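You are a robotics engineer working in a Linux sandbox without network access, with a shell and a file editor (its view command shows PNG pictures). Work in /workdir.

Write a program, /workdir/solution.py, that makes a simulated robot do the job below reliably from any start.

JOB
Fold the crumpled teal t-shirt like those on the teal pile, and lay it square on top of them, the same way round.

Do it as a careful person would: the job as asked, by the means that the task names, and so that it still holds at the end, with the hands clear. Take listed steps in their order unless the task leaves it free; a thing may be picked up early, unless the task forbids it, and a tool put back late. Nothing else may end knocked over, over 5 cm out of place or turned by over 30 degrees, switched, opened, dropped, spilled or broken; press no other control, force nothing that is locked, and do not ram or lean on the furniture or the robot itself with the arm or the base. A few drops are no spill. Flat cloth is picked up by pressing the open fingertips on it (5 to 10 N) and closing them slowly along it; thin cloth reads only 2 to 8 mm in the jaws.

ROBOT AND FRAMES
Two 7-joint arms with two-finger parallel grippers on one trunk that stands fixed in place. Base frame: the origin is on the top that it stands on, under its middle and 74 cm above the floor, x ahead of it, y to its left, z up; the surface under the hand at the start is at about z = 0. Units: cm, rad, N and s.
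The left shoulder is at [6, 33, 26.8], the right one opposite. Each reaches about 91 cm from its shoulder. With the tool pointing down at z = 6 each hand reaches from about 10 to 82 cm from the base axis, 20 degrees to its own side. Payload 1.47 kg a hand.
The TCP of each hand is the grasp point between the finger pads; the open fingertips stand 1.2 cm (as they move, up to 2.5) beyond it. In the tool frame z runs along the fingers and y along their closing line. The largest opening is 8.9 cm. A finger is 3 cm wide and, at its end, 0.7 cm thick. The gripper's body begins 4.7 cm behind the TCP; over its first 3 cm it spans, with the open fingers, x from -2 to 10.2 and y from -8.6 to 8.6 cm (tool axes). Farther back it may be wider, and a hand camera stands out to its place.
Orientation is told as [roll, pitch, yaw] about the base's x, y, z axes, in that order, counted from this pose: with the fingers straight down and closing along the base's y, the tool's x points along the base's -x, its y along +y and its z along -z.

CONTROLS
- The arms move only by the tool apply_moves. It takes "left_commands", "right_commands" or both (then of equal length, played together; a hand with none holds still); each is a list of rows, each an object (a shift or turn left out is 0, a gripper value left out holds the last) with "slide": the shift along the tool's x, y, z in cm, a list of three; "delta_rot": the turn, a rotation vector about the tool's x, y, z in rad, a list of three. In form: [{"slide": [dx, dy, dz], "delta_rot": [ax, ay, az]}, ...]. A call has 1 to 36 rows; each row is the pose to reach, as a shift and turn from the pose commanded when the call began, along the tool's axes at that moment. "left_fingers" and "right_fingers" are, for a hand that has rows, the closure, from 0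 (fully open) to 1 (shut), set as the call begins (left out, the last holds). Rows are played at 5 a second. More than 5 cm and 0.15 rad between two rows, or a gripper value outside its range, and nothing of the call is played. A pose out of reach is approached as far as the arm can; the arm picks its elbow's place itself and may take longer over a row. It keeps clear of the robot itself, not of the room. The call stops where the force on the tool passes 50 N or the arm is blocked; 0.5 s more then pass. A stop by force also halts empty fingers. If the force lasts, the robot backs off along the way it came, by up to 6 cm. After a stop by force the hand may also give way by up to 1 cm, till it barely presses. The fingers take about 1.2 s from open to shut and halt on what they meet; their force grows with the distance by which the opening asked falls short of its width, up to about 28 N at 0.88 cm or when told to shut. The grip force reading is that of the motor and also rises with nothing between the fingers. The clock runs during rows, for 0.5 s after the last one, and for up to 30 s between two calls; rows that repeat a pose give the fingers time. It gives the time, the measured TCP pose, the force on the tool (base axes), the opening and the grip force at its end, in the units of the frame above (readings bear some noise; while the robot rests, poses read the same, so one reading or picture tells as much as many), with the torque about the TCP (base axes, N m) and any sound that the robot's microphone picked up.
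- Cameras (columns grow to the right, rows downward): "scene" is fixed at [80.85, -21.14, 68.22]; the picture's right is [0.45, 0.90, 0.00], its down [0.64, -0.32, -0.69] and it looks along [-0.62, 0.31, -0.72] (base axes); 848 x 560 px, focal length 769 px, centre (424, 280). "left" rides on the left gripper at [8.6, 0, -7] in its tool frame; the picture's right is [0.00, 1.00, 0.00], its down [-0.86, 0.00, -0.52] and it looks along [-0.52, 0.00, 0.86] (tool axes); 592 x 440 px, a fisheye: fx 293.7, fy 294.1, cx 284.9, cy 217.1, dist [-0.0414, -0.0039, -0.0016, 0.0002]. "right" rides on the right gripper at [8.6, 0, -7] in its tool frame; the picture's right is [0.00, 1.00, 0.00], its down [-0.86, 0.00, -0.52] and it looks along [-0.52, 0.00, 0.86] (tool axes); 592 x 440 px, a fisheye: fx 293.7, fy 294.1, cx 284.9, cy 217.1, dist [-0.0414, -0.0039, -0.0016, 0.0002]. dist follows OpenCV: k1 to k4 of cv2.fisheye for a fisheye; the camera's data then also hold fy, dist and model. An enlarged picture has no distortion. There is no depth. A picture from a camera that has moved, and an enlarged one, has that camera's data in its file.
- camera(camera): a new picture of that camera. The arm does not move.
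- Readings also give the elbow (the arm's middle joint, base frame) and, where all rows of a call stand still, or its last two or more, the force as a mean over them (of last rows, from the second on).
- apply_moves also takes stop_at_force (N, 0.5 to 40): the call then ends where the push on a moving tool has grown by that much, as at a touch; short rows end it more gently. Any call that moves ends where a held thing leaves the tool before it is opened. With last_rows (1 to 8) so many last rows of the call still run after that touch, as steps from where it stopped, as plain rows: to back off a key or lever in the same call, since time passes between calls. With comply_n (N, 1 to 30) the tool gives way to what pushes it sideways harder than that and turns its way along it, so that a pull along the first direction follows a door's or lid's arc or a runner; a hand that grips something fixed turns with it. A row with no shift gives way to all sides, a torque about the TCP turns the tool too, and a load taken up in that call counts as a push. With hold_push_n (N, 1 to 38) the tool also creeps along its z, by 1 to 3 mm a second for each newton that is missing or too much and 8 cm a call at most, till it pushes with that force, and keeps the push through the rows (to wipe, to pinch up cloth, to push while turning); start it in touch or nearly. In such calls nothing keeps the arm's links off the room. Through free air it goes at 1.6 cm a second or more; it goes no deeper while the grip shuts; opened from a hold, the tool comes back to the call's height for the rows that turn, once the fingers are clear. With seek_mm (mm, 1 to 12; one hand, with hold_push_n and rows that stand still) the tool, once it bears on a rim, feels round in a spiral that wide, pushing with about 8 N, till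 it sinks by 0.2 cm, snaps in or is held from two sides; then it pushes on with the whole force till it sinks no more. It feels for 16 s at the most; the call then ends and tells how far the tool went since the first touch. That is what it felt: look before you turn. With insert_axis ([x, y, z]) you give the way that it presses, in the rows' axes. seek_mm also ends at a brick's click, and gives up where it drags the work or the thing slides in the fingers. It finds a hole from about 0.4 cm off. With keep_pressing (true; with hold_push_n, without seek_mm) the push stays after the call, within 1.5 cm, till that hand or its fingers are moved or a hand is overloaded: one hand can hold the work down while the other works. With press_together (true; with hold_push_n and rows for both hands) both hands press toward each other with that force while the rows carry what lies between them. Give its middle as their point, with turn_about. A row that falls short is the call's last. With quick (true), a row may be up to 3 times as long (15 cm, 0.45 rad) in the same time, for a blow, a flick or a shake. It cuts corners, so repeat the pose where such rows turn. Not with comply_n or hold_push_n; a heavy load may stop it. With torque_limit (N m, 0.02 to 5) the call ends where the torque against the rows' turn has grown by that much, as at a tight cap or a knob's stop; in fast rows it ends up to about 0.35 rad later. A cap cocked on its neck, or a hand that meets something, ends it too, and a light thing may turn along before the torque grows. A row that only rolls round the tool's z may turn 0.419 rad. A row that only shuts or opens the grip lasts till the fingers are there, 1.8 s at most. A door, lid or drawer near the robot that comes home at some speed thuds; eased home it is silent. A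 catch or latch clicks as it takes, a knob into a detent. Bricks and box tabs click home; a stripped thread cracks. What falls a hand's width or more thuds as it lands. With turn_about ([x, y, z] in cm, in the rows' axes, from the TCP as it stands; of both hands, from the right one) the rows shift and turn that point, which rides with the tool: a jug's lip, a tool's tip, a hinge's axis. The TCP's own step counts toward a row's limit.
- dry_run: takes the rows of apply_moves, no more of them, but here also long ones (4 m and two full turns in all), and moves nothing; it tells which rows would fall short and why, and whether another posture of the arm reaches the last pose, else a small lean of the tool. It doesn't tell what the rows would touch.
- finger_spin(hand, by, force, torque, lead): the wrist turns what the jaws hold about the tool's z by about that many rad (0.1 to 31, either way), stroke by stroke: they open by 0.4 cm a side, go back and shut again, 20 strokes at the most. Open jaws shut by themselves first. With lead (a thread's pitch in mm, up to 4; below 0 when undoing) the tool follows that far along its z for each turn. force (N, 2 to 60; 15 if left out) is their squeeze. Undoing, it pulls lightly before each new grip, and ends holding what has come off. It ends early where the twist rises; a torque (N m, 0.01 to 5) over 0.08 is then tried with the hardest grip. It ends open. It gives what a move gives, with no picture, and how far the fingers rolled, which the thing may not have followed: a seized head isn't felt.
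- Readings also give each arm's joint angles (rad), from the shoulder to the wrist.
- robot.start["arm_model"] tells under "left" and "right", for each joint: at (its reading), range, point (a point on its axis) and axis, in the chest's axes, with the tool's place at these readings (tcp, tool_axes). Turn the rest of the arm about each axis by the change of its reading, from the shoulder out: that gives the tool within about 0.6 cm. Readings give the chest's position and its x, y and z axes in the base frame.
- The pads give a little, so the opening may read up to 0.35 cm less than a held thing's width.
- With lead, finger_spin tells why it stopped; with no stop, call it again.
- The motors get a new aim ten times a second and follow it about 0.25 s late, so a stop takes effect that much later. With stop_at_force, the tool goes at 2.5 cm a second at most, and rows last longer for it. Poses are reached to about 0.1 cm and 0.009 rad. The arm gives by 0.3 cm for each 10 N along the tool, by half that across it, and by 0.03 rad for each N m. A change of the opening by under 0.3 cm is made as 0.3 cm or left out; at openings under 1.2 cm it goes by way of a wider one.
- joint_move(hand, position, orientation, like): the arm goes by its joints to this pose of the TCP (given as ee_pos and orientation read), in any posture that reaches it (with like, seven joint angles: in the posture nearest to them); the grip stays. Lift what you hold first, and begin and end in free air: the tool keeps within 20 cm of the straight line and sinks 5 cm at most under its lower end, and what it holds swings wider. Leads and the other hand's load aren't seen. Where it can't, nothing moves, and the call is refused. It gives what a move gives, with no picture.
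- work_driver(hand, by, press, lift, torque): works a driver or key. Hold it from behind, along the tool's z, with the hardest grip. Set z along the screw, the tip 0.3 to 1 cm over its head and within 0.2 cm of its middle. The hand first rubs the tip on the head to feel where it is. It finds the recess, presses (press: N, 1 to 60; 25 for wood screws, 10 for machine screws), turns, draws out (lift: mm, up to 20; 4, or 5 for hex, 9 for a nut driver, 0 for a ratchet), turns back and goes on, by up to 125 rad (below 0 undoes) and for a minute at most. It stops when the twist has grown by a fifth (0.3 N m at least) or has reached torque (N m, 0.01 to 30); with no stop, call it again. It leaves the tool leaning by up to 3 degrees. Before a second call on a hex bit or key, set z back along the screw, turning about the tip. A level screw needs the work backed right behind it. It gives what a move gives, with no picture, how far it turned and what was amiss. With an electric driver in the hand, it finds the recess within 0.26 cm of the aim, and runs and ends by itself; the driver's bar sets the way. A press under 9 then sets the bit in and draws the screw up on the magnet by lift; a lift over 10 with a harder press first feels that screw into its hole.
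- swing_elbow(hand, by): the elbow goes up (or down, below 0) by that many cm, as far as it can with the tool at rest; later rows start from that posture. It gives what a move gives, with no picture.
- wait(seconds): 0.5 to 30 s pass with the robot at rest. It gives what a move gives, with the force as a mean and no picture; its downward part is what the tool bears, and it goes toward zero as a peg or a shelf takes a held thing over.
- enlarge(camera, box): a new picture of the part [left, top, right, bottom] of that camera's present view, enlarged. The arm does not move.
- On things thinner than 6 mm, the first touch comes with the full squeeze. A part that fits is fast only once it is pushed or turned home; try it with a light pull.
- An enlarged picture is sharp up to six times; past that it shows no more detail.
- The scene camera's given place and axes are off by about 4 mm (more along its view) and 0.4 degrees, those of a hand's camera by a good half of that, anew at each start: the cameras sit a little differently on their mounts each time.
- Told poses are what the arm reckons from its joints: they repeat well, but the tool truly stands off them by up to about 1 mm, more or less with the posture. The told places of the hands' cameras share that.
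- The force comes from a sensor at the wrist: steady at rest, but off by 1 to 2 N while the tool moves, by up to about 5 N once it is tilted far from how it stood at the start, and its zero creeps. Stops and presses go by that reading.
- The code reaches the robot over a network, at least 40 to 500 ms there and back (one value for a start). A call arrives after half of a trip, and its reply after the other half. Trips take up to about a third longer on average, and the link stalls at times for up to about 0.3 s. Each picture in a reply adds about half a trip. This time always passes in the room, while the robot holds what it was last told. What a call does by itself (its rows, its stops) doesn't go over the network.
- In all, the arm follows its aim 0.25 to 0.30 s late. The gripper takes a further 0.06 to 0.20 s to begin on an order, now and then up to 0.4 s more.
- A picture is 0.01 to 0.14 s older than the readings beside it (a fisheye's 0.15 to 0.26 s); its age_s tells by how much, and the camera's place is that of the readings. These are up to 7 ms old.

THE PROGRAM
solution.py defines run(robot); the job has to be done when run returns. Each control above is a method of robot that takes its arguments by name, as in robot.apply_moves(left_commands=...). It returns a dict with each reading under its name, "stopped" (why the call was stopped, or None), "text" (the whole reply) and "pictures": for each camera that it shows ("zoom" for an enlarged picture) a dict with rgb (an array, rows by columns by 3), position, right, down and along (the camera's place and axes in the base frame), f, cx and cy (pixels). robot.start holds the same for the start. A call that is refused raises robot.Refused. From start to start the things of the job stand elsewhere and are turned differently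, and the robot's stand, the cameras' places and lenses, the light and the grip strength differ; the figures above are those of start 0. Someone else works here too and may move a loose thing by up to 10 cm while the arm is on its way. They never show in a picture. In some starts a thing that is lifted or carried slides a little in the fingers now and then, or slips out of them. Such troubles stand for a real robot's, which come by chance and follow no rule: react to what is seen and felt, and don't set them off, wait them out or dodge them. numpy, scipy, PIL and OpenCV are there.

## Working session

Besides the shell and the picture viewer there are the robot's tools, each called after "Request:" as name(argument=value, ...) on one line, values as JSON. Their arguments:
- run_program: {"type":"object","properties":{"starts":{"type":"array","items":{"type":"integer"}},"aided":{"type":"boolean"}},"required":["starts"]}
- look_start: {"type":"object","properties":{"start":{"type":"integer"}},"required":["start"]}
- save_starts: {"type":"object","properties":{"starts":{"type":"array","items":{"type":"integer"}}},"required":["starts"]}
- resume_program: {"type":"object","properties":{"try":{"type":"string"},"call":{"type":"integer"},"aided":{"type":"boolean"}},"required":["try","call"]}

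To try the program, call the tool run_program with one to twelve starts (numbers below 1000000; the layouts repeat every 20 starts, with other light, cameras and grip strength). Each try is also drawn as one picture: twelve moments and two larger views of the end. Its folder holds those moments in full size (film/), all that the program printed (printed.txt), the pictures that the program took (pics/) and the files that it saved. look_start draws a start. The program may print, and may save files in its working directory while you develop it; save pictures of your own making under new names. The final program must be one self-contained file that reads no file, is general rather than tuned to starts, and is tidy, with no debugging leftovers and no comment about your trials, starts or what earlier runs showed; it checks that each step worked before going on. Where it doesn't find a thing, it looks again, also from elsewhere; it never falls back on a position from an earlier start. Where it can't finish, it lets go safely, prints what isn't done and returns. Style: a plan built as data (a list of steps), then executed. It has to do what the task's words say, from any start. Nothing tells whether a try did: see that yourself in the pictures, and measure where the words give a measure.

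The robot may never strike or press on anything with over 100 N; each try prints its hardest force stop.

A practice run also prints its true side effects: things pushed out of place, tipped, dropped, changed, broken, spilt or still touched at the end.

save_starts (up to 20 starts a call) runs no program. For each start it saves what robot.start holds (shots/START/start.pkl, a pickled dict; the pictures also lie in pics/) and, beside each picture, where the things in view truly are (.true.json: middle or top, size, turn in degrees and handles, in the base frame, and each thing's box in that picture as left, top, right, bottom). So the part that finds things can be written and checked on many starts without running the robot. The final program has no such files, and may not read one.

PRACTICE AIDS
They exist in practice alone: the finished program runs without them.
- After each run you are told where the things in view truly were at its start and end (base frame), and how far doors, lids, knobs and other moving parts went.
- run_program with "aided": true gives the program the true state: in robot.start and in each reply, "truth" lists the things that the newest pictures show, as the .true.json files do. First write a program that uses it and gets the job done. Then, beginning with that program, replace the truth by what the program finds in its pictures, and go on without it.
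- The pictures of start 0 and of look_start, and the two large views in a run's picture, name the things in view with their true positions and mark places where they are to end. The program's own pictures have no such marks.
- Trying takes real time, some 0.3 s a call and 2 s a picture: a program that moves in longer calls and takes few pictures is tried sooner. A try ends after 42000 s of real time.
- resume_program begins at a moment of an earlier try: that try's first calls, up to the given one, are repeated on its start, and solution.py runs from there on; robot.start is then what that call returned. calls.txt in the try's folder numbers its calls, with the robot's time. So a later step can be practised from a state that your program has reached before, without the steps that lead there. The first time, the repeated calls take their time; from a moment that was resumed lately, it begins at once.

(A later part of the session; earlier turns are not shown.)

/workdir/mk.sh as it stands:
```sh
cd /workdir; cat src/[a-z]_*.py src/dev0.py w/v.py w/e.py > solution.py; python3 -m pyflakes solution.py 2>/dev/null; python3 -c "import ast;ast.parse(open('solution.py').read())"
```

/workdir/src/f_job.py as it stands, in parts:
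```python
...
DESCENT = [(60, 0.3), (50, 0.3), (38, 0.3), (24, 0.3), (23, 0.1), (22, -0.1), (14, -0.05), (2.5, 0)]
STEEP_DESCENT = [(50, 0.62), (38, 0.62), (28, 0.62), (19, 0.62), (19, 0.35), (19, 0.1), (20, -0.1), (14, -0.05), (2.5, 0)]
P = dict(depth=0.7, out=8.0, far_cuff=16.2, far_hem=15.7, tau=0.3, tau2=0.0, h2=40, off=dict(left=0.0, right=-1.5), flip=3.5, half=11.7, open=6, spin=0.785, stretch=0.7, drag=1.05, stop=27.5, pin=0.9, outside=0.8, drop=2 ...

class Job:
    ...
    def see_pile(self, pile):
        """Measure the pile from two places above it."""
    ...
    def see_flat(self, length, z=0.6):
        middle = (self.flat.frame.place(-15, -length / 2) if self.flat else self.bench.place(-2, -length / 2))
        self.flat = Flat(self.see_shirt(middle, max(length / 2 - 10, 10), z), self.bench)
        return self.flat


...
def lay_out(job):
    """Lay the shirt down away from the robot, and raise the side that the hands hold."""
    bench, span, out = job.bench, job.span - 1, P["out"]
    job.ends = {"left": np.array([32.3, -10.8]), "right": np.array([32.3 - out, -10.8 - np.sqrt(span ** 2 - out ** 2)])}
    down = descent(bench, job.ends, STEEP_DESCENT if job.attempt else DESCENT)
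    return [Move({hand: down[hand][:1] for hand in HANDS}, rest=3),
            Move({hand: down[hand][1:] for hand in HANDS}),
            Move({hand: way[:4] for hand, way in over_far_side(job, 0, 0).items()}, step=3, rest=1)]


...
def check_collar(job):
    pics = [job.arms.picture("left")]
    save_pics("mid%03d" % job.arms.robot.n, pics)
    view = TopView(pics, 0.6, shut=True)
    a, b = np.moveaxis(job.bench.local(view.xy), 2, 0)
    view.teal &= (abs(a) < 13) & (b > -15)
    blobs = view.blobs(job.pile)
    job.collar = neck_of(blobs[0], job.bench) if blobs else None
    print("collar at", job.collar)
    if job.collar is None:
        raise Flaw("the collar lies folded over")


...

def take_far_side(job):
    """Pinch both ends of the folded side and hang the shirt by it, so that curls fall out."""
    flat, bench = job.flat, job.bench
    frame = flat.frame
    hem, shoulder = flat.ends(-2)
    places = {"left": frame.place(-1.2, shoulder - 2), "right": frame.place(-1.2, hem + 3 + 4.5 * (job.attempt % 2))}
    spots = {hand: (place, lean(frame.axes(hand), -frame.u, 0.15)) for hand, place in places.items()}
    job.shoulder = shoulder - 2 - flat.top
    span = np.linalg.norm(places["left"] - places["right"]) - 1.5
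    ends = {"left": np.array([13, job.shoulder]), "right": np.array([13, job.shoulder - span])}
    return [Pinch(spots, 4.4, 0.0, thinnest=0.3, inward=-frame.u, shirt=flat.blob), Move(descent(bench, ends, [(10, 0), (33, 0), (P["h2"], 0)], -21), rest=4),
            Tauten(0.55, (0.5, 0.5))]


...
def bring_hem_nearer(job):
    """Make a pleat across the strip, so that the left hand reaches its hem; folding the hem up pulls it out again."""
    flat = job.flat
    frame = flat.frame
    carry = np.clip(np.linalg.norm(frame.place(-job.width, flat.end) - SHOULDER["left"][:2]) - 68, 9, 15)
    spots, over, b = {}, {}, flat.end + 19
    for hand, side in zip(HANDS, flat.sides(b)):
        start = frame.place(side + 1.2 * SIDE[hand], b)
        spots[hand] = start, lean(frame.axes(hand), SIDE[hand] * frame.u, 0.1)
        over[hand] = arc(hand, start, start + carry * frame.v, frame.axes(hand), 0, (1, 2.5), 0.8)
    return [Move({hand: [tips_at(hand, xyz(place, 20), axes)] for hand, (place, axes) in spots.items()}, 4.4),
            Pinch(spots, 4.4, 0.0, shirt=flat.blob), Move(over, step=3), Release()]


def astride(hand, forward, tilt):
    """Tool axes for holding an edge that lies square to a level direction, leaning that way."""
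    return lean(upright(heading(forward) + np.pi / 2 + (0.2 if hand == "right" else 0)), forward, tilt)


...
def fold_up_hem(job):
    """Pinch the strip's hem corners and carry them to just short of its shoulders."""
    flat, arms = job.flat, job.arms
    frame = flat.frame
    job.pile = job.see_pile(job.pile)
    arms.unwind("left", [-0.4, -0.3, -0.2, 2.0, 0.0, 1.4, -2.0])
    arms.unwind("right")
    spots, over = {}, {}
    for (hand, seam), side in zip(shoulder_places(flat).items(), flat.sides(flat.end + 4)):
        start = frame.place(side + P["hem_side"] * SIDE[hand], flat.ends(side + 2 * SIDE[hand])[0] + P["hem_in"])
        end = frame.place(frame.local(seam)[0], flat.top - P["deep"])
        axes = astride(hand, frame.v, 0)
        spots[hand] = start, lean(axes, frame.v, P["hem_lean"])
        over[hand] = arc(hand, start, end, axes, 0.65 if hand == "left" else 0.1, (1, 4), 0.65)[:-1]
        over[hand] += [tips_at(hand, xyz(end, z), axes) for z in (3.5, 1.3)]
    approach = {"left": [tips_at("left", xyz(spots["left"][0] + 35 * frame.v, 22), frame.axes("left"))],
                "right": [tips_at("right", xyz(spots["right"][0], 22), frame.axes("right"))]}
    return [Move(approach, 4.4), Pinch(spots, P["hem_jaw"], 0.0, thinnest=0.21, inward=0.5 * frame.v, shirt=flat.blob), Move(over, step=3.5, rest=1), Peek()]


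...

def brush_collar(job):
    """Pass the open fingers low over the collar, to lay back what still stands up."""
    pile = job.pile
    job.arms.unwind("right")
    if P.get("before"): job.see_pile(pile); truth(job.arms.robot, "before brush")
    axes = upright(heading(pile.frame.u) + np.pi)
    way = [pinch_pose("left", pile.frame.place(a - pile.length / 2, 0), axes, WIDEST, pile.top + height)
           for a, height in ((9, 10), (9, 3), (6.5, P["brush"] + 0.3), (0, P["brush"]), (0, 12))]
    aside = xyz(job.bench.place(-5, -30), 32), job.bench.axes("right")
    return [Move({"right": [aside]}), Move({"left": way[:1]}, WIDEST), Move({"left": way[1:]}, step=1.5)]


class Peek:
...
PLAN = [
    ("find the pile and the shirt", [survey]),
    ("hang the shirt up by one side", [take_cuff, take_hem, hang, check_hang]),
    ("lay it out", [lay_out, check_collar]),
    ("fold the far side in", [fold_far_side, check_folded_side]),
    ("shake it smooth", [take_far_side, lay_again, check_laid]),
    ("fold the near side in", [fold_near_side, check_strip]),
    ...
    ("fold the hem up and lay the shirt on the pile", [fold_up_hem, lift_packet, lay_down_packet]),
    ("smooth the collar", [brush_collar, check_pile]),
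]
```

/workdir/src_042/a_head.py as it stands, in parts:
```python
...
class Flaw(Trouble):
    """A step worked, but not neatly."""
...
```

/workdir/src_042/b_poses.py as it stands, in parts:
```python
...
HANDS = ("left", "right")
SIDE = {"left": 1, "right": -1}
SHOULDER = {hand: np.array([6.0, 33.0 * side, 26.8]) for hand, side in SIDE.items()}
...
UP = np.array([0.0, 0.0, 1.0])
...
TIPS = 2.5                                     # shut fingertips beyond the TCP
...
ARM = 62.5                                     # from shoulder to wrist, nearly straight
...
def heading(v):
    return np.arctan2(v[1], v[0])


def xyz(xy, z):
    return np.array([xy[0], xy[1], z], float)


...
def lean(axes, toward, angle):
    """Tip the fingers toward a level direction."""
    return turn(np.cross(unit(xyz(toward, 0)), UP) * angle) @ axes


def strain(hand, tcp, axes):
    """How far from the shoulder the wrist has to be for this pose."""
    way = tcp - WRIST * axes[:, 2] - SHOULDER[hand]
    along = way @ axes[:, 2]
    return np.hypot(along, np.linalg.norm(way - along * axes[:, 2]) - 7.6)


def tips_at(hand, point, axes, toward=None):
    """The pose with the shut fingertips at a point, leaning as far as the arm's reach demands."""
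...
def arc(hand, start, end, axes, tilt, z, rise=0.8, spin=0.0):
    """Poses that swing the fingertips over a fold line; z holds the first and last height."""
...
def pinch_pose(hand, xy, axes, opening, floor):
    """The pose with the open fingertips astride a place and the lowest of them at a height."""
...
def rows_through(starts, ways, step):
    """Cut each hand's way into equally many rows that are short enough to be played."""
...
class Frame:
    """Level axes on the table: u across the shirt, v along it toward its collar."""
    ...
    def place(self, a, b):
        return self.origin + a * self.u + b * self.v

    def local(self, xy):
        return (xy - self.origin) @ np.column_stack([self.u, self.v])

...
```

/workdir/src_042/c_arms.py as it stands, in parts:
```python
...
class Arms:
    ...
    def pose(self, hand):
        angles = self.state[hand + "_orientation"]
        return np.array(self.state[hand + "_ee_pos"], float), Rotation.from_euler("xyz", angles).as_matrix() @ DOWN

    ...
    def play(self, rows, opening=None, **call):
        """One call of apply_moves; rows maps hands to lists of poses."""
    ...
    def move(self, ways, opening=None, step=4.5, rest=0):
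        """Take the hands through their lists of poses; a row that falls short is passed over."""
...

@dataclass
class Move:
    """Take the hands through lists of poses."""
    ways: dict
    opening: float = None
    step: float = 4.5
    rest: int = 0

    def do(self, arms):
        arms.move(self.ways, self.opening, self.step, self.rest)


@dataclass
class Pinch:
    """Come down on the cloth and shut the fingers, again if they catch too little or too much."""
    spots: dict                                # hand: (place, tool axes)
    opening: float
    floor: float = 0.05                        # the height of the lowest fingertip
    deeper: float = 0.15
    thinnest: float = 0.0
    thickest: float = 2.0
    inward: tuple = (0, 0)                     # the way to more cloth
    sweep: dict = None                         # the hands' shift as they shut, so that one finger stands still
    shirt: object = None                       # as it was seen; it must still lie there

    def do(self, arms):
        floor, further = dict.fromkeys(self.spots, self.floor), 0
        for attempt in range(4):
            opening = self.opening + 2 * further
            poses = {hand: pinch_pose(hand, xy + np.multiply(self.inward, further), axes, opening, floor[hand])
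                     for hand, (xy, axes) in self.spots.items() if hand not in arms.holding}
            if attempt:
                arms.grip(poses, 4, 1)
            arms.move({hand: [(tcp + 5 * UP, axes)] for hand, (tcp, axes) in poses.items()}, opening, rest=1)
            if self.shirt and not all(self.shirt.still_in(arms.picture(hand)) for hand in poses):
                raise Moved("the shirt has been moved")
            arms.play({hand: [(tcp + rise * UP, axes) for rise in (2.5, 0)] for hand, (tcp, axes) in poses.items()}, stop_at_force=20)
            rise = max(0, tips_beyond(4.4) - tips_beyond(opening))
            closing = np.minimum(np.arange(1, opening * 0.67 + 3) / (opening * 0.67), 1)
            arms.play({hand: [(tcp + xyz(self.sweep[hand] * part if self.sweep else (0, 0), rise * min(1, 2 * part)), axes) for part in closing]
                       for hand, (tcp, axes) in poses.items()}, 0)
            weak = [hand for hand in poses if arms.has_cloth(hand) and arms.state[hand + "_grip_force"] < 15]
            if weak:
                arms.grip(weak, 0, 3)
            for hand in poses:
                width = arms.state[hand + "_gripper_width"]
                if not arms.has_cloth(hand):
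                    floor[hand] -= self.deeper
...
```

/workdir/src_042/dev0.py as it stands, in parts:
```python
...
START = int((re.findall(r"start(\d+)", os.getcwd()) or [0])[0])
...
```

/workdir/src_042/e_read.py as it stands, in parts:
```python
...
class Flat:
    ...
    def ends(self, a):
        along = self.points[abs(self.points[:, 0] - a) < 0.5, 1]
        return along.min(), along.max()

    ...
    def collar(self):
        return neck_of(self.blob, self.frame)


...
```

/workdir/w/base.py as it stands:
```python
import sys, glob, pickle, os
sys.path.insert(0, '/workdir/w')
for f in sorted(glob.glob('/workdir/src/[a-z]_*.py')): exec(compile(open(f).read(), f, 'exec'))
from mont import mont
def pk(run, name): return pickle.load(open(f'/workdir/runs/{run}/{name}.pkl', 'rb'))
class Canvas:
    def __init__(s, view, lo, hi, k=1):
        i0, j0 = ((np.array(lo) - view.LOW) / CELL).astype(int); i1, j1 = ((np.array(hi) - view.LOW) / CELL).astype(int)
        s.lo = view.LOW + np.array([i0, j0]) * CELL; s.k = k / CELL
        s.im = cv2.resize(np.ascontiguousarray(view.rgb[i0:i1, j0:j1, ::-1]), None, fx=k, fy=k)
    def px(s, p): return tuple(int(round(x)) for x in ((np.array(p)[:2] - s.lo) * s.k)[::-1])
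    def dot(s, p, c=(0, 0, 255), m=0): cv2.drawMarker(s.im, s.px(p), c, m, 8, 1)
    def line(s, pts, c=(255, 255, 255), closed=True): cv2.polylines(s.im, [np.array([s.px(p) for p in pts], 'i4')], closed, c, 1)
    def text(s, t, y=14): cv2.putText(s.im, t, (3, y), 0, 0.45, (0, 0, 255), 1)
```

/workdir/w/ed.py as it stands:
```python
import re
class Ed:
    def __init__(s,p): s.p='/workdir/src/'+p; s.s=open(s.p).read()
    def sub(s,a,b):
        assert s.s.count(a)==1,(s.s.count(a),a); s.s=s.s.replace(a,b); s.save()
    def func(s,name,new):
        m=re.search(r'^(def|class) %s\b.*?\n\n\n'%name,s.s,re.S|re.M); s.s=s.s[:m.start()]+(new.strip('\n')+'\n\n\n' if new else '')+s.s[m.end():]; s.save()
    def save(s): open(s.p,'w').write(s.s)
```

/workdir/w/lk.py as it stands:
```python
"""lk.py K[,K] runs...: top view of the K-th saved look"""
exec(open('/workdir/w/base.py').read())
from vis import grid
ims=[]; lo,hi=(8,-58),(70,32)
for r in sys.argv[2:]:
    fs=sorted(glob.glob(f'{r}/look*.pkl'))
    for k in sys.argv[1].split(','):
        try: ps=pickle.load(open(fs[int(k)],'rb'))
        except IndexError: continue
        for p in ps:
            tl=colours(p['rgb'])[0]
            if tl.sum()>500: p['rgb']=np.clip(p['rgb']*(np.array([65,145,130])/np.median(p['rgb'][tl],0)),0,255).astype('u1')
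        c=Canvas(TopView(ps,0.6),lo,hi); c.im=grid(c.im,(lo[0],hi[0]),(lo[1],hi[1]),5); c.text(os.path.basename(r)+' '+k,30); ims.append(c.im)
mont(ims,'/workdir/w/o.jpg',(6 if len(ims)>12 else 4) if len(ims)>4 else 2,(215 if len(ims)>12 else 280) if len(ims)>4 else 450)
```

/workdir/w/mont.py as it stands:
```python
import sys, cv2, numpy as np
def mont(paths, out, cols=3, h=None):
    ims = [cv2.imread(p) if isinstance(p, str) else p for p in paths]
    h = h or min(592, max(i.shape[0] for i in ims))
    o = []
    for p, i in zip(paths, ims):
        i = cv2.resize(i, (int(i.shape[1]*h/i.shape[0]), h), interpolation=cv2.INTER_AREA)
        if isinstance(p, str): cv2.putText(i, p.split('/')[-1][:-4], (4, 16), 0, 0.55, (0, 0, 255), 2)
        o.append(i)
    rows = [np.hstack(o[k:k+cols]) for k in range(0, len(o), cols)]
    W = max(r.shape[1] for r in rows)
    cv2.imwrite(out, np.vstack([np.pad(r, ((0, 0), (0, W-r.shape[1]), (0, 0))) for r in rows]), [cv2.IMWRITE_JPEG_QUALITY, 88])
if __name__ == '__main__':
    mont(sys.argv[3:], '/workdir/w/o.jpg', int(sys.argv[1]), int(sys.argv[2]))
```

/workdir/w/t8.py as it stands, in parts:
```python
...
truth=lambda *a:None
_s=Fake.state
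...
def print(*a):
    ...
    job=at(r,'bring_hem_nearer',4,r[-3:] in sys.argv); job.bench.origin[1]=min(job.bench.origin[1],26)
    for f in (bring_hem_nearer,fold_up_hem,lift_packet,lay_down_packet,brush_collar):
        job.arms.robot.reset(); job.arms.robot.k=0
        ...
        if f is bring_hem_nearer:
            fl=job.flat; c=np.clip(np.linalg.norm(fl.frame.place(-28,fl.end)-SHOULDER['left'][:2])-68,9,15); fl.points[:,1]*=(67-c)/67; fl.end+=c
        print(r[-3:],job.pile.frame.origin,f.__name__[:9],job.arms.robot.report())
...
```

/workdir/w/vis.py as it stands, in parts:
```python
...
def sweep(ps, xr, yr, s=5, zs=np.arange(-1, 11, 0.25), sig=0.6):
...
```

```bash
cd /workdir; cat > w/x.py <<'E'
from ed import Ed
e=Ed('f_job.py')
e.sub('''    carry = np.clip(np.linalg.norm(frame.place(-job.width, flat.end) - SHOULDER["left"][:2]) - 68, 9, 15)
    spots, over, b = {}, {}, flat.end + 19
''','''    carry, upright_hand = 9, astride("left", frame.v, 0.1)
    while carry < 24 and strain("left", xyz(frame.place(2 - job.width, flat.end + carry - 1), TIPS), upright_hand) > ARM:
        carry += 1
    print("carry", carry); job.carry = carry
    spots, over, b = {}, {}, flat.end + min(19, 26 - carry / 2)
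''')
E
(cd w; python3 x.py); sh mk.sh; sed -i "s/c=np.clip(np.linalg.norm(fl.frame.place(-28,fl.end)-SHOULDER\['left'\]\[:2\])-68,9,15)/c=job.carry/" w/t8.py; python3 w/t8.py 2>&1 | grep -v "lay_down\|brush\|lift_" | head -18; for r in runs/040_start16[017]; do grep -A40 "== bring_hem" $r/log.txt | grep "^flat" | cut -c1-90;  grep -B12 "== bring_hem" $r/log.txt | grep "^flat" | cut -c1-90; done
```

```text
carry 14
140 [47. 45.] bring_hem gap 10.0 hand fore res 0.0 | l j2 -0.4 j4 2.1 j6 0.7 j7 -1.3..-0.2 | r j2 -0.3 j4 2.1 j6 0.7 j7 -1.7..-1.2
140 [47. 45.] fold_up_h gap 11.7 hand fore res 0.0 | l j2 -0.5 j4 2.9 j6 0.4 j7 -2.3..1.4 | r j2 0.1 j4 2.1 j6 0.6 j7 -1.5..0.6
carry 24
141 [42. 35.] bring_hem gap 9.8 hand fore res 0.0 | l j2 -0.3 j4 2.0 j6 0.7 j7 -1.1..-0.2 | r j2 -0.1 j4 2.1 j6 0.7 j7 -2.0..-1.3
141 [42. 35.] fold_up_h gap 10.8 hand fore res 0.0 | l j2 -0.5 j4 2.9 j6 0.1 j7 -2.0..1.4 | r j2 0.1 j4 2.1 j6 0.6 j7 -1.5..0.4
carry 13
144 [47. 50.] bring_hem gap 10.0 hand fore res 0.0 | l j2 -0.4 j4 2.2 j6 0.7 j7 -1.3..-0.2 | r j2 -0.4 j4 2.1 j6 0.7 j7 -1.6..-1.2
144 [47. 50.] fold_up_h gap 10.0 hand fore res 0.0 | l j2 -0.6 j4 2.9 j6 0.5 j7 -2.3..1.3 | r j2 0.0 j4 2.2 j6 0.6 j7 -1.4..0.6
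carry 23
147 [47. 35.] bring_hem gap 11.5 hand fore res 0.0 | l j2 -0.3 j4 2.0 j6 0.8 j7 -1.3..-0.1 | r j2 -0.2 j4 2.1 j6 0.7 j7 -2.0..-1.3
147 [47. 35.] fold_up_h gap 12.8 hand fore res 0.0 | l j2 -0.5 j4 2.8 j6 0.2 j7 -2.0..1.5 | r j2 0.1 j4 2.1 j6 0.6 j7 -1.5..0.5
carry 13
148 [42. 50.] bring_hem gap 11.1 hand fore res 0.0 | l j2 -0.4 j4 2.2 j6 0.7 j7 -1.3..-0.2 | r j2 -0.3 j4 2.1 j6 0.7 j7 -1.7..-1.2
148 [42. 50.] fold_up_h gap 12.7 hand fore res 0.0 | l j2 -0.6 j4 2.9 j6 0.5 j7 -2.4..1.5 | r j2 0.1 j4 2.1 j6 0.6 j7 -1.5..0.6
carry 13
132 [37. 45.] bring_hem gap 10.4 hand fore res 0.0 | l j2 -0.5 j4 2.2 j6 0.6 j7 -1.2..-0.2 | r j2 -0.4 j4 2.1 j6 0.7 j7 -1.7..-1.2
132 [37. 45.] fold_up_h gap 11.1 hand fore res 0.0 | l j2 -0.6 j4 3.0 j6 0.5 j7 -2.2..1.5 | r j2 0.1 j4 2.2 j6 0.6 j7 -1.5..0.6
flat Frame(origin=array([56.42, 24.8 ]), u=array([1.  , 0.02])) len 55.3 med 55.8 collar -
flat Frame(origin=array([56.42, 25.  ]), u=array([1.  , 0.02])) len 67.4 med 68.0 collar -
flat Frame(origin=array([57.61, 15.8 ]), u=array([1.  , 0.02])) len 50.5 med 50.9 collar -
flat Frame(origin=array([57.91, 15.8 ]), u=array([ 1.  , -0.01])) len 66.2 med 66.7 collar
flat Frame(origin=array([57.89, 14.6 ]), u=array([1.  , 0.01])) len 51.4 med 52.1 collar -
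flat Frame(origin=array([58.2, 14.8]), u=array([ 1.  , -0.01])) len 67.3 med 68.1 collar -
```

```bash
cd /workdir; cat > w/x.py <<'E'
from ed import Ed
e=Ed('c_arms.py')
e.sub('''@dataclass
class Tauten:''','''@dataclass
class Slide:
    """Press the shut fingertips on the cloth and slide it along."""
    strokes: dict                              # hand: (start, end, tool axes)
    height: float                              # just above the cloth

    def do(self, arms):
        def at(part, rise=0):
            return {hand: [tips_at(hand, xyz(start + (end - start) * part, self.height + rise), axes)]
                    for hand, (start, end, axes) in self.strokes.items()}
        arms.move(at(0, 8), 0)
        arms.move(at(0), step=2.5)
        here = {hand: arms.pose(hand) for hand in self.strokes}
        arms.play({hand: [here[hand]] * 8 + way for hand, way in rows_through(here, at(1), 0.5).items()}, hold_push_n=P["push"])
        arms.move({hand: [(arms.pose(hand)[0] + 10 * UP, arms.pose(hand)[1])] for hand in self.strokes}, step=2.5)


@dataclass
class Tauten:''')
e.sub('''    sweep: dict = None                         # the hands' shift as they shut, so that one finger stands still
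''','')
e.sub('''(tcp + xyz(self.sweep[hand] * part if self.sweep else (0, 0), rise * min(1, 2 * part)), axes)''','''(tcp + rise * min(1, 2 * part) * UP, axes)''')
e=Ed('f_job.py')
e.sub('''        axes = astride(hand, frame.v, 0)
        spots[hand] = start, lean(axes, frame.v, P["hem_lean"])
        over[hand] = arc(hand, start, end, axes, 0.65 if hand == "left" else 0.1, (1, 4), 0.65)[:-1]
''','''        axes = astride(hand, frame.v, 0)
        spots[hand] = start, lean(axes, frame.v, P["hem_lean"])
        over[hand] = arc(hand, start, end, axes, 0.65 if hand == "left" else 0.1, (1, 4), 30 / np.linalg.norm(end - start))[:-1]
''')
e.sub('''def brush_collar(job):''','''def see_packet(job):
    job.arms.move({"right": [(xyz(job.bench.place(-5, -20), 30), astride("right", job.pile.frame.u, 0))]})
    job.packet = job.see_pile(job.pile)
    lab = job.packet.label
    print("label", job.pile.frame.local(lab.origin) - job.pile.frame.local(job.pile.label.origin), "%.1f" % np.degrees(heading(lab.u) - heading(job.pile.frame.u)))
    truth(job.arms.robot, "packet")


def draw_shoulders(job):
    """Slide the shoulders back till the print lies over that of the shirts below."""
    pile, label = job.pile, job.packet.label
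    goal = Frame(pile.label.origin - P["behind"] * pile.frame.u, pile.frame.u)
    if goal.local(label.origin)[0] < 0.7:
        return []
    return [Slide({hand: (label.place(-13.5, 11 * SIDE[hand]), goal.place(-14, 11.3 * SIDE[hand]), astride(hand, goal.u, 0)) for hand in HANDS}, pile.top + 2.5)]


def brush_collar(job):''')
e.sub('[brush_collar, check_pile]','[see_packet, draw_shoulders, see_packet, draw_shoulders, see_packet, check_pile]')
e.sub('''    pile = job.see_pile(job.pile)
    print("end", pile)''','''    print("end", job.packet)''')
e.sub('stop=27.5','stop=26, push=4, behind=1.1')
e.sub('drop=27,','drop=28,')
e.sub('turn=-1,','turn=-2,')
E
(cd w; python3 x.py); cat > w/v.py <<'E'
def vary():
    P["push"] = (3, 5)[START % 2]
def resume(job):
    PLAN[:] = PLAN[2:5]; P["first"] = 1
    job.bench.origin[0] = 42.9; job.span = 54.86
E
sh mk.sh; sed -i 's/lay_down_packet,brush_collar/lay_down_packet,sp,draw_shoulders,sp/; s/^for r in (.039_start140.,.039_start141.,.039_start144/def sp(job):\n    job.pile.label=job.pile.frame; see_packet(job); job.packet=Pile(0,0,0,0,Frame(job.pile.frame.place(2,0),BASE.u)); return []\n&/' w/t8.py; python3 w/t8.py 2>&1 | grep -v "carry\|bring\|label\|lift_" | cut -c1-150 | head -30
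```

```text
140 [47. 45.] fold_up_h gap 11.7 hand fore res 0.0 | l j2 -0.5 j4 2.9 j6 0.4 j7 -2.3..1.4 | r j2 0.1 j4 2.1 j6 0.6 j7 -1.5..0.6
140 [47. 45.] lay_down_ gap 15.0 cam hand res 0.0 | l j2 1.2 j4 2.6 j6 1.5 j7 -1.4..-1.2 | r j2 0.5 j4 1.4 j6 -0.1 j7 2.4..3.1
140 [47. 45.] sp gap 20.7 cam hand res 0.0 | l j2 -0.2 j4 1.9 j6 1.5 j7 -2.3..-2.1 | r j2 0.1 j4 1.7 j6 1.1 j7 2.2..2.4
140 [47. 45.] draw_shou gap 14.6 cam hand res 0.0 | l j2 -0.6 j4 2.6 j6 0.7 j7 -2.3..-1.9 | r j2 0.2 j4 1.7 j6 1.0 j7 2.3..2.6
140 [47. 45.] sp gap 18.6 cam hand res 0.0 | l j2 -0.5 j4 2.4 j6 1.2 j7 -2.4..-2.0 | r j2 0.1 j4 1.7 j6 1.2 j7 2.2..2.5
141 [42. 35.] fold_up_h gap 10.8 hand fore res 0.0 | l j2 -0.5 j4 2.9 j6 0.1 j7 -2.0..1.4 | r j2 0.1 j4 2.1 j6 0.6 j7 -1.5..0.4
141 [42. 35.] lay_down_ gap 14.8 cam hand res 0.0 | l j2 1.3 j4 2.9 j6 1.7 j7 -1.2..-0.9 | r j2 0.4 j4 1.7 j6 0.6 j7 2.4..2.8
141 [42. 35.] sp gap 18.8 cam hand res 0.0 | l j2 -0.4 j4 2.0 j6 1.5 j7 -2.0..-1.8 | r j2 -0.2 j4 2.0 j6 1.3 j7 2.1..2.4
141 [42. 35.] draw_shou gap 13.4 cam hand res 0.0 | l j2 -0.9 j4 2.9 j6 0.7 j7 -1.9..-1.7 | r j2 -0.1 j4 2.0 j6 0.9 j7 2.2..2.6
141 [42. 35.] sp gap 17.7 cam hand res 0.0 | l j2 -0.8 j4 2.6 j6 1.3 j7 -2.0..-1.8 | r j2 -0.2 j4 2.0 j6 1.1 j7 2.1..2.5
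144 [47. 50.] fold_up_h gap 10.0 hand fore res 0.0 | l j2 -0.6 j4 2.9 j6 0.5 j7 -2.3..1.3 | r j2 0.0 j4 2.2 j6 0.6 j7 -1.4..0.6
144 [47. 50.] lay_down_ gap 16.4 cam hand res 0.0 | l j2 -0.2 j4 2.6 j6 0.4 j7 -2.9..-2.2 | r j2 0.6 j4 1.4 j6 -0.1 j7 2.3..3.1
144 [47. 50.] sp gap 21.9 cam hand res 0.0 | l j2 -0.0 j4 1.9 j6 1.3 j7 -2.3..-2.3 | r j2 0.1 j4 1.7 j6 0.9 j7 2.2..2.4
144 [47. 50.] draw_shou gap 16.0 cam hand res 0.0 | l j2 -0.3 j4 2.5 j6 0.6 j7 -2.4..-2.3 | r j2 0.2 j4 1.7 j6 0.8 j7 2.2..2.5
144 [47. 50.] sp gap 19.9 cam hand res 0.0 | l j2 -0.2 j4 2.3 j6 1.1 j7 -2.3..-2.3 | r j2 0.1 j4 1.7 j6 1.1 j7 2.2..2.4
147 [47. 35.] fold_up_h gap 12.8 hand fore res 0.0 | l j2 -0.5 j4 2.8 j6 0.2 j7 -2.0..1.4 | r j2 0.1 j4 2.1 j6 0.6 j7 -1.5..0.5
147 [47. 35.] lay_down_ gap 14.8 cam hand res 0.0 | l j2 1.2 j4 2.8 j6 1.5 j7 -1.2..-1.0 | r j2 0.4 j4 1.6 j6 0.5 j7 2.3..2.7
147 [47. 35.] sp gap 18.8 cam hand res 0.0 | l j2 -0.4 j4 2.0 j6 1.4 j7 -2.0..-1.8 | r j2 -0.2 j4 2.0 j6 1.3 j7 2.1..2.4
147 [47. 35.] draw_shou gap 13.4 cam hand res 0.0 | l j2 -0.7 j4 2.8 j6 0.7 j7 -2.0..-1.7 | r j2 -0.1 j4 2.0 j6 1.0 j7 2.2..2.5
147 [47. 35.] sp gap 18.1 cam hand res 0.0 | l j2 -0.6 j4 2.5 j6 1.2 j7 -2.1..-1.7 | r j2 -0.2 j4 2.0 j6 1.2 j7 2.1..2.5
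148 [42. 50.] fold_up_h gap 12.7 hand fore res 0.0 | l j2 -0.6 j4 2.9 j6 0.5 j7 -2.4..1.5 | r j2 0.1 j4 2.1 j6 0.6 j7 -1.5..0.6
148 [42. 50.] lay_down_ gap 16.0 cam hand res 0.0 | l j2 1.4 j4 2.6 j6 1.7 j7 -1.6..-1.3 | r j2 0.6 j4 1.4 j6 -0.1 j7 2.4..3.1
148 [42. 50.] sp gap 21.5 cam hand res 0.0 | l j2 -0.3 j4 1.9 j6 1.5 j7 -2.5..-2.1 | r j2 0.1 j4 1.7 j6 1.0 j7 2.2..2.4
148 [42. 50.] draw_shou gap 15.4 cam hand res 0.0 | l j2 -0.6 j4 2.6 j6 0.7 j7 -2.5..-2.0 | r j2 0.2 j4 1.7 j6 0.9 j7 2.2..2.6
148 [42. 50.] sp gap 19.1 cam hand res 0.0 | l j2 -0.5 j4 2.4 j6 1.2 j7 -2.5..-2.1 | r j2 0.1 j4 1.7 j6 1.1 j7 2.2..2.5
132 [37. 45.] fold_up_h gap 11.1 hand fore res 0.0 | l j2 -0.6 j4 3.0 j6 0.5 j7 -2.2..1.5 | r j2 0.1 j4 2.2 j6 0.6 j7 -1.5..0.6
132 [37. 45.] lay_down_ gap 14.2 col wr res 0.0 | l j2 1.5 j4 2.8 j6 1.7 j7 -1.6..-1.1 | r j2 0.5 j4 1.3 j6 0.4 j7 2.6..2.9
132 [37. 45.] sp gap 19.9 cam hand res 0.0 | l j2 -0.6 j4 2.0 j6 1.5 j7 -2.2..-2.0 | r j2 0.1 j4 1.7 j6 1.2 j7 2.2..2.6
132 [37. 45.] draw_shou gap 13.6 cam hand res 0.0 | l j2 -0.9 j4 2.8 j6 0.8 j7 -2.1..-1.9 | r j2 0.1 j4 1.7 j6 1.2 j7 2.3..2.7
132 [37. 45.] sp gap 17.6 cam hand res 0.0 | l j2 -0.8 j4 2.5 j6 1.3 j7 -2.2..-2.0 | r j2 0.1 j4 1.7 j6 1.3 j7 2.2..2.7
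```

```bash
cd /workdir; sed -i 's/PLAN\[:\] = PLAN\[2:5\]/PLAN[:] = PLAN[2:4]/' w/v.py; sh mk.sh; sed -n 30,38p runs/040_start172/calls.txt | cut -c1-100
```

```text
30 39.8 s apply_moves
31 43.9 s apply_moves
32 44.9 s apply_moves
33 46.0 s apply_moves
34 49.1 s apply_moves
35 56.0 s apply_moves
36 58.9 s apply_moves
37 59.2 s camera
38 64.3 s apply_moves
```

Request:
resume_program(try="040_start172", call=36, aided=true)

```text
start 172: the program ran to its end; ended at 103 s after 14 calls; force stops 0; side effects: none; picture: runs/043_start172/film.png
truly, at the start (base frame, cm): teal t-shirt middle [43.6, -1.8, 2.0], its own corners (two of the hem, then the upper outer ends) [[56.6, 0.2, 0.2], [52.4, 3.2, 0.2], [51.9, -0.1, 0.5], [47.2, 4.3, 6.8]], the middle of its top edge [40.2, -26.3, 0.8], 26% lying open; folded teal t-shirt middle [37.0, 44.9, 2.9], turned 91.0 degrees
truly, at the end (base frame, cm): teal t-shirt middle [41.0, -2.6, 0.9], its own corners (two of the hem, then the upper outer ends) [[51.0, -39.4, 0.5], [34.6, -16.2, 0.1], [9.6, 9.3, 1.0], [43.2, 15.8, 3.0]], the middle of its top edge [43.1, 25.1, 0.2], 58% lying open; folded teal t-shirt middle [37.0, 44.9, 2.9], turned 91.0 degrees; folded teal t-shirt middle [36.4, 45.7, 0.9], turned 89.0 degrees
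FLAW the collar lies folded over
```

```bash
cd /workdir; grep -v "^#" runs/043*/log.txt | cut -c1-200; python3 w/mont.py 4 300 runs/043_start172/film/*.png
```

```text
== lay_out
== check_collar
collar at None
FLAW the collar lies folded over
== lay_out
== check_collar
collar at 0.2000000000000064
   TRUTH  [[59.2, -40.1, 7.7], [34.6, -16.2, 0.1], [9.6, 9.3, 1.0], [59.0, 15.9, 16.4]] neck [43.1, 25.1, 0.2] open 0.61 top 16.4 pile ([37.0, 44.9, 2.9], 91.0) box [[8.2, 7.1, 0.2], [58.2, -40.5, 7.9
== fold_far_side
== check_folded_side
flat Frame(origin=array([57.47, 27.2 ]), u=array([1., 0.])) len 61.8 med 54.1 collar -14.165239677653211 sides [[-33.5, -0.5], [-45.5, 0.1], [-45.1, -0.1], [-35.7, 0.1], [-32.9, -0.1], [-17.3, -0.1], 
   TRUTH  [[51.0, -39.4, 0.5], [34.6, -16.2, 0.1], [9.6, 9.3, 1.0], [43.2, 15.8, 3.0]] neck [43.1, 25.1, 0.2] open 0.58 top 3.9 pile ([37.0, 44.9, 2.9], 91.0) box [[8.2, 7.1, 0.2], [49.9, -40.1, 0.2],
```

View /workdir/w/o.jpg

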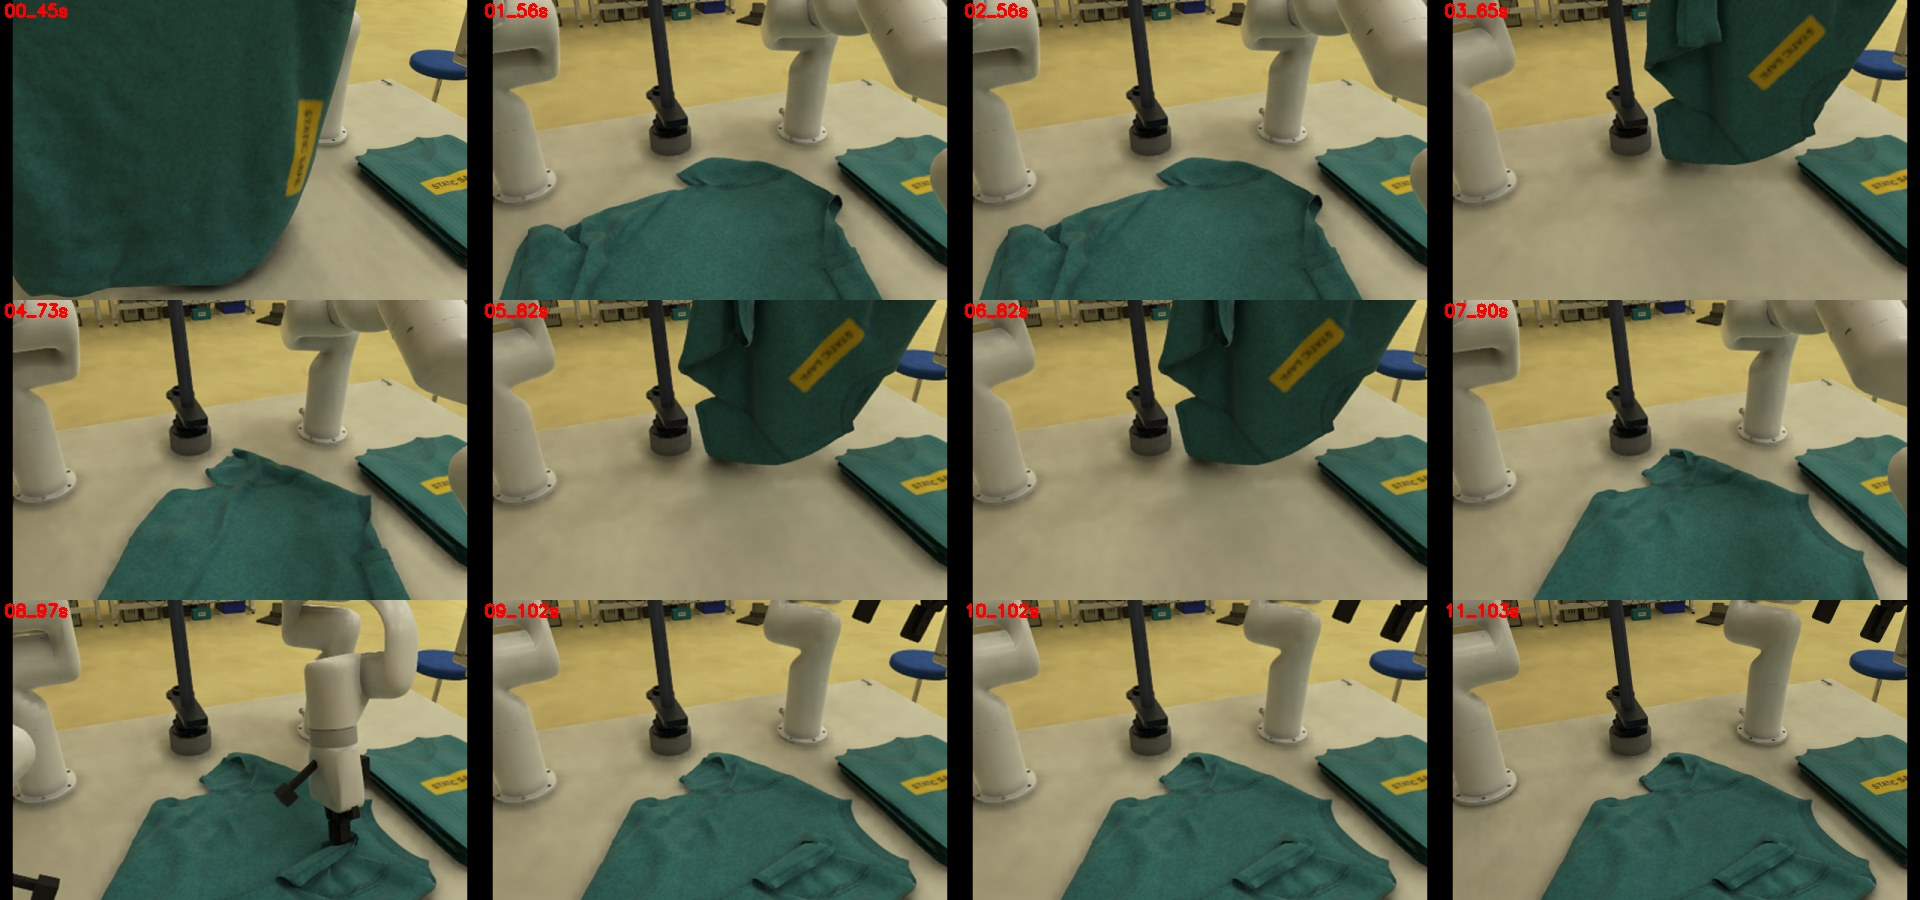

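```bash
cd /workdir; sed -i 's/PLAN\[:\] = PLAN\[2:4\]/PLAN[:] = PLAN[2:5]/' w/v.py; sed -i 's/^STEEP_DESCENT = .*/STEEP_DESCENT = [(53, 0.55), (38, 0.55), (25, 0.55), (12, 0.55), (12, 0.25), (12, 0), (2.5, 0)]/' src/f_job.py; sh mk.sh
```

```text
(no output)
```

Request:
resume_program(try="040_start172", call=36, aided=true)

```text
start 172: the program ran to its end; ended at 128 s after 30 calls; force stops 0; side effects: none; picture: runs/044_start172/film.png
truly, at the start (base frame, cm): teal t-shirt middle [43.6, -1.8, 2.0], its own corners (two of the hem, then the upper outer ends) [[56.6, 0.2, 0.2], [52.4, 3.2, 0.2], [51.9, -0.1, 0.5], [47.2, 4.3, 6.8]], the middle of its top edge [40.2, -26.3, 0.8], 26% lying open; folded teal t-shirt middle [37.0, 44.9, 2.9], turned 91.0 degrees
truly, at the end (base frame, cm): teal t-shirt middle [40.7, -6.3, 0.7], its own corners (two of the hem, then the upper outer ends) [[51.6, -41.5, 0.5], [27.3, -38.4, 0.3], [14.7, 7.0, 0.1], [37.3, 12.0, 0.9]], the middle of its top edge [43.0, 20.3, 1.9], 63% lying open; folded teal t-shirt middle [37.0, 44.9, 2.9], turned 91.0 degrees; folded teal t-shirt middle [36.4, 45.7, 0.9], turned 89.0 degrees
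FLAW the collar lies folded over
FLAW the collar lies folded over
TROUBLE check_laid the shirt does not lie spread out face down
```

```bash
cd /workdir; grep -v "^#" runs/044*/log.txt | cut -c1-150; python3 w/lk.py 0,1,2,3 runs/043* runs/044*
```

```text
== lay_out
== check_collar
collar at None
FLAW the collar lies folded over
== lay_out
== check_collar
collar at None
FLAW the collar lies folded over
   TRUTH  [[59.1, -40.0, 7.8], [36.2, -20.9, 0.1], [13.9, 6.5, 0.1], [59.1, 16.0, 16.5]] neck [43.0, 23.8, 2.0] open 0.61 top 16.5 pile ([37.0, 44.9, 
== fold_far_side
== check_folded_side
flat Frame(origin=array([57.14, 27.2 ]), u=array([1.  , 0.01])) len 62.1 med 56.4 collar None sides [[-33.6, -5.2], [-42.3, 0.3], [-43.9, 0.1], [-36.0
   TRUTH  [[50.6, -39.6, 0.5], [36.2, -20.9, 0.1], [13.9, 6.5, 0.1], [43.1, 15.8, 4.0]] neck [43.1, 24.1, 1.8] open 0.58 top 4.2 pile ([37.0, 44.9, 2.
== take_far_side
== lay_again
== check_laid
flat Frame(origin=array([57.45, 25.6 ]), u=array([1.  , 0.01])) len 63.3 med 62.5 collar None sides [[-32.5, -4.9], [-42.1, 0.3], [-42.2, 0.0], [-36.2
TROUBLE the shirt does not lie spread out face down
```

View /workdir/w/o.jpg

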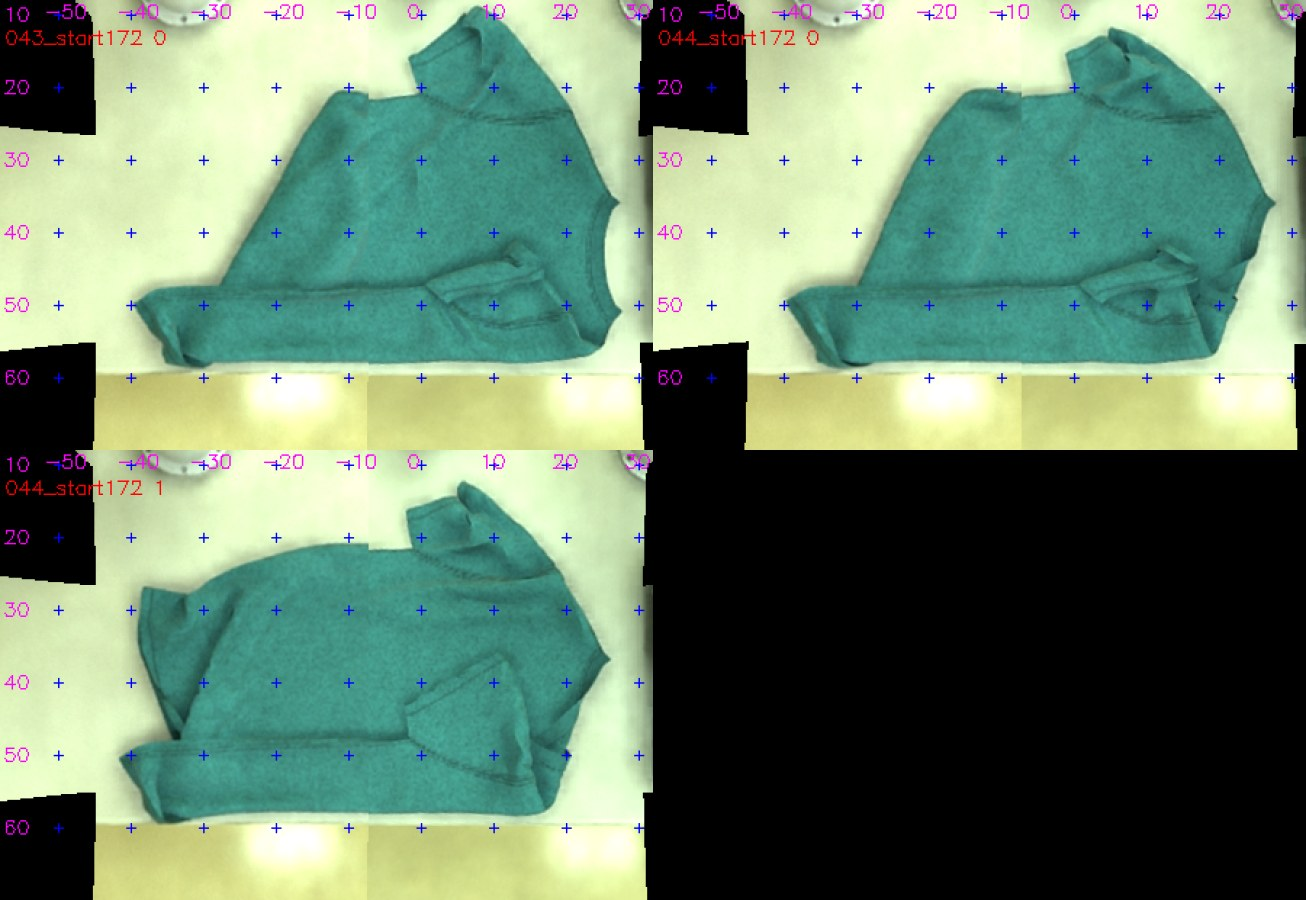

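```bash
cd /workdir; cat > w/x.py <<'E'
from ed import Ed
import re
e=Ed('f_job.py')
e.sub('STEEP_DESCENT if job.attempt else DESCENT','DESCENT')
e.s=re.sub('STEEP_DESCENT = .*\n','',e.s)
e.sub('''    if job.collar is None:
        raise Flaw("the collar lies folded over")
''','')
e.sub('''def take_far_side(job):''','''def open_collar(job):
    """If the collar's far half lies folded onto the back, stroke it outward with the fingertips."""
    flat = job.flat
    if flat.collar() is not None:
        return []
    frame = flat.frame
    a = flat.points[np.argmax(flat.points[:, 1]), 0] + 9 + 2 * job.attempt
    b = flat.ends(a)[1]
    print("open", a, b)
    way = [pinch_pose("left", frame.place(a + 0.4 * out, b + out), frame.axes("left"), 3, z)
           for out, z in ((-4.5, 8), (-4.5, 0.5), (1, 0.35), (9, 0.35), (9, 10))]
    return [Move({"left": way[:1]}, 3), Move({"left": way[1:2]}, step=2.5), Peek(), Move({"left": way[2:3]}, step=1), Peek(), Move({"left": way[3:]}, step=1.2)]


def check_open(job):
    if job.flat.collar() is None and job.see_flat(66).collar() is None:
        raise Flaw("the collar lies folded over")


def take_far_side(job):''')
e.sub('''    ("shake it smooth"''','''    ("open the collar", [open_collar, check_open]),
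    ("shake it smooth"''')
E
(cd w; python3 x.py); cat > w/v.py <<'E'
def vary():
    P["push"] = (3, 5)[START % 2]
def resume(job):
    PLAN[:] = [("", [check_folded_side])] + PLAN[4:6]
    job.bench.origin[0] = 42.9
E
sh mk.sh; for r in 040_start172 039_start152 035_start122; do grep -B1 "== check_folded_side\|== take_far" runs/$r/log.txt | cut -c1-60; done
```

```text
#48 t=96 apply 41.0,14.8,16.1 o-0.35,0.01,1.57 F-0.7,0.1,0.1
== check_folded_side
--
   TRUTH  [[50.0, -37.3, 0.8], [23.4, -22.5, 1.4], [16.3, 8.
== take_far_side
   TRUTH  [[48.5, -39.3, 1.2], [33.9, -24.6, 0.2], [16.7, 6.
== take_far_side
   TRUTH  [[50.6, -38.3, 1.9], [23.3, -30.9, 1.0], [19.5, 8.
== take_far_side
```

```bash
cd /workdir; for r in 039_start152 035_start122; do grep -B7 "== take_far" runs/$r/log.txt | cut -c1-80; done
```

```text
collar at None
#43 t=58 apply 42.2,14.7,4.3 o-0.35,-0.00,1.57 F-0.3,-0.3,0.7 w0.24 g21 j0.4,0.1
#44 t=61 apply 42.1,14.7,4.3 o-0.35,0.00,1.57 F-0.4,-0.3,0.2 w3.04 g0 j0.4,0.1,-
#45 t=62 apply 40.6,14.7,16.1 o-0.35,0.00,1.57 F0.0,-0.4,0.0 w3.04 g0 j0.6,-0.3,
#47 t=64 apply 40.8,21.1,38.1 o-0.00,0.35,1.57 F-0.3,0.0,-0.3 w8.88 g0 j0.8,-0.5
flat Frame(origin=array([57.34, 26.  ]), u=array([1., 0.])) len 61.3 collar None
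   TRUTH  [[48.5, -39.3, 1.2], [33.9, -24.6, 0.2], [16.7, 6.2, 0.1], [42.8, 16.5
== take_far_side
collar at None
#42 t=60 apply 43.1,14.6,4.4 o-0.35,0.01,1.58 F-0.5,-0.3,0.4 w0.23 g26 j1.0,0.1,
#43 t=61 apply 43.1,14.6,4.3 o-0.35,0.00,1.58 F-0.1,0.2,0.3 w3.13 g0 j1.0,0.1,-0
#44 t=63 apply 41.8,14.6,16.1 o-0.35,0.00,1.57 F-0.4,0.8,0.0 w3.13 g0 j1.1,-0.4,
#46 t=65 apply 41.6,21.2,38.0 o-0.00,0.35,1.57 F0.7,0.4,0.5 w8.84 g0 j1.3,-0.7,-
flat Frame(origin=array([59.67, 26.6 ]), u=array([ 1.  , -0.02])) len 61.6 colla
   TRUTH  [[50.6, -38.3, 1.9], [23.3, -30.9, 1.0], [19.5, 8.5, 0.1], [41.0, 14.6
== take_far_side
```

Request:
resume_program(try="040_start172", call=48, aided=true)

```text
start 172: the program crashed; ended at 115 s after 15 calls; force stops 0; side effects: none; picture: runs/045_start172/film.png
truly, at the start (base frame, cm): teal t-shirt middle [43.6, -1.8, 2.0], its own corners (two of the hem, then the upper outer ends) [[56.6, 0.2, 0.2], [52.4, 3.2, 0.2], [51.9, -0.1, 0.5], [47.2, 4.3, 6.8]], the middle of its top edge [40.2, -26.3, 0.8], 26% lying open; folded teal t-shirt middle [37.0, 44.9, 2.9], turned 91.0 degrees
truly, at the end (base frame, cm): teal t-shirt middle [44.1, 7.1, 0.6], its own corners (two of the hem, then the upper outer ends) [[51.5, -28.4, 1.1], [24.6, -23.4, 1.5], [21.4, 19.9, 0.1], [43.9, 23.8, 0.5]], the middle of its top edge [46.5, 30.7, 1.7], 66% lying open; folded teal t-shirt middle [37.1, 45.9, 2.9], turned 95.0 degrees; folded teal t-shirt middle [36.6, 46.2, 0.9], turned 93.0 degrees
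FLAW the collar lies folded over
Traceback (most recent call last):
  File "solution.py", line 1130, in run
    print("==", plan.__name__); job.arms.run(plan(job) or [])
                                             ~~~~^^^^^
  File "solution.py", line 840, in open_collar
    b = flat.ends(a)[1]
        ~~~~~~~~~^^^
  File "solution.py", line 637, in ends
    return along.min(), along.max()
           ~~~~~~~~~^^
ValueError: zero-size array to reduction operation minimum which has no identity
```

```bash
cd /workdir; grep -v "^#\|TRUTH" runs/045*/log.txt | cut -c1-150; python3 w/lk.py 0,1,2,3 runs/045*
```

```text
== check_folded_side
flat Frame(origin=array([58.58, 26.6 ]), u=array([ 1.  , -0.01])) len 59.8 med 58.6 collar None sides [[-38.3, -2.9], [-44.5, 0.4], [-45.2, 0.2], [-37
== open_collar
open -12.780958842100475 -4.907430609681954
== check_open
FLAW the collar lies folded over
== open_collar
```

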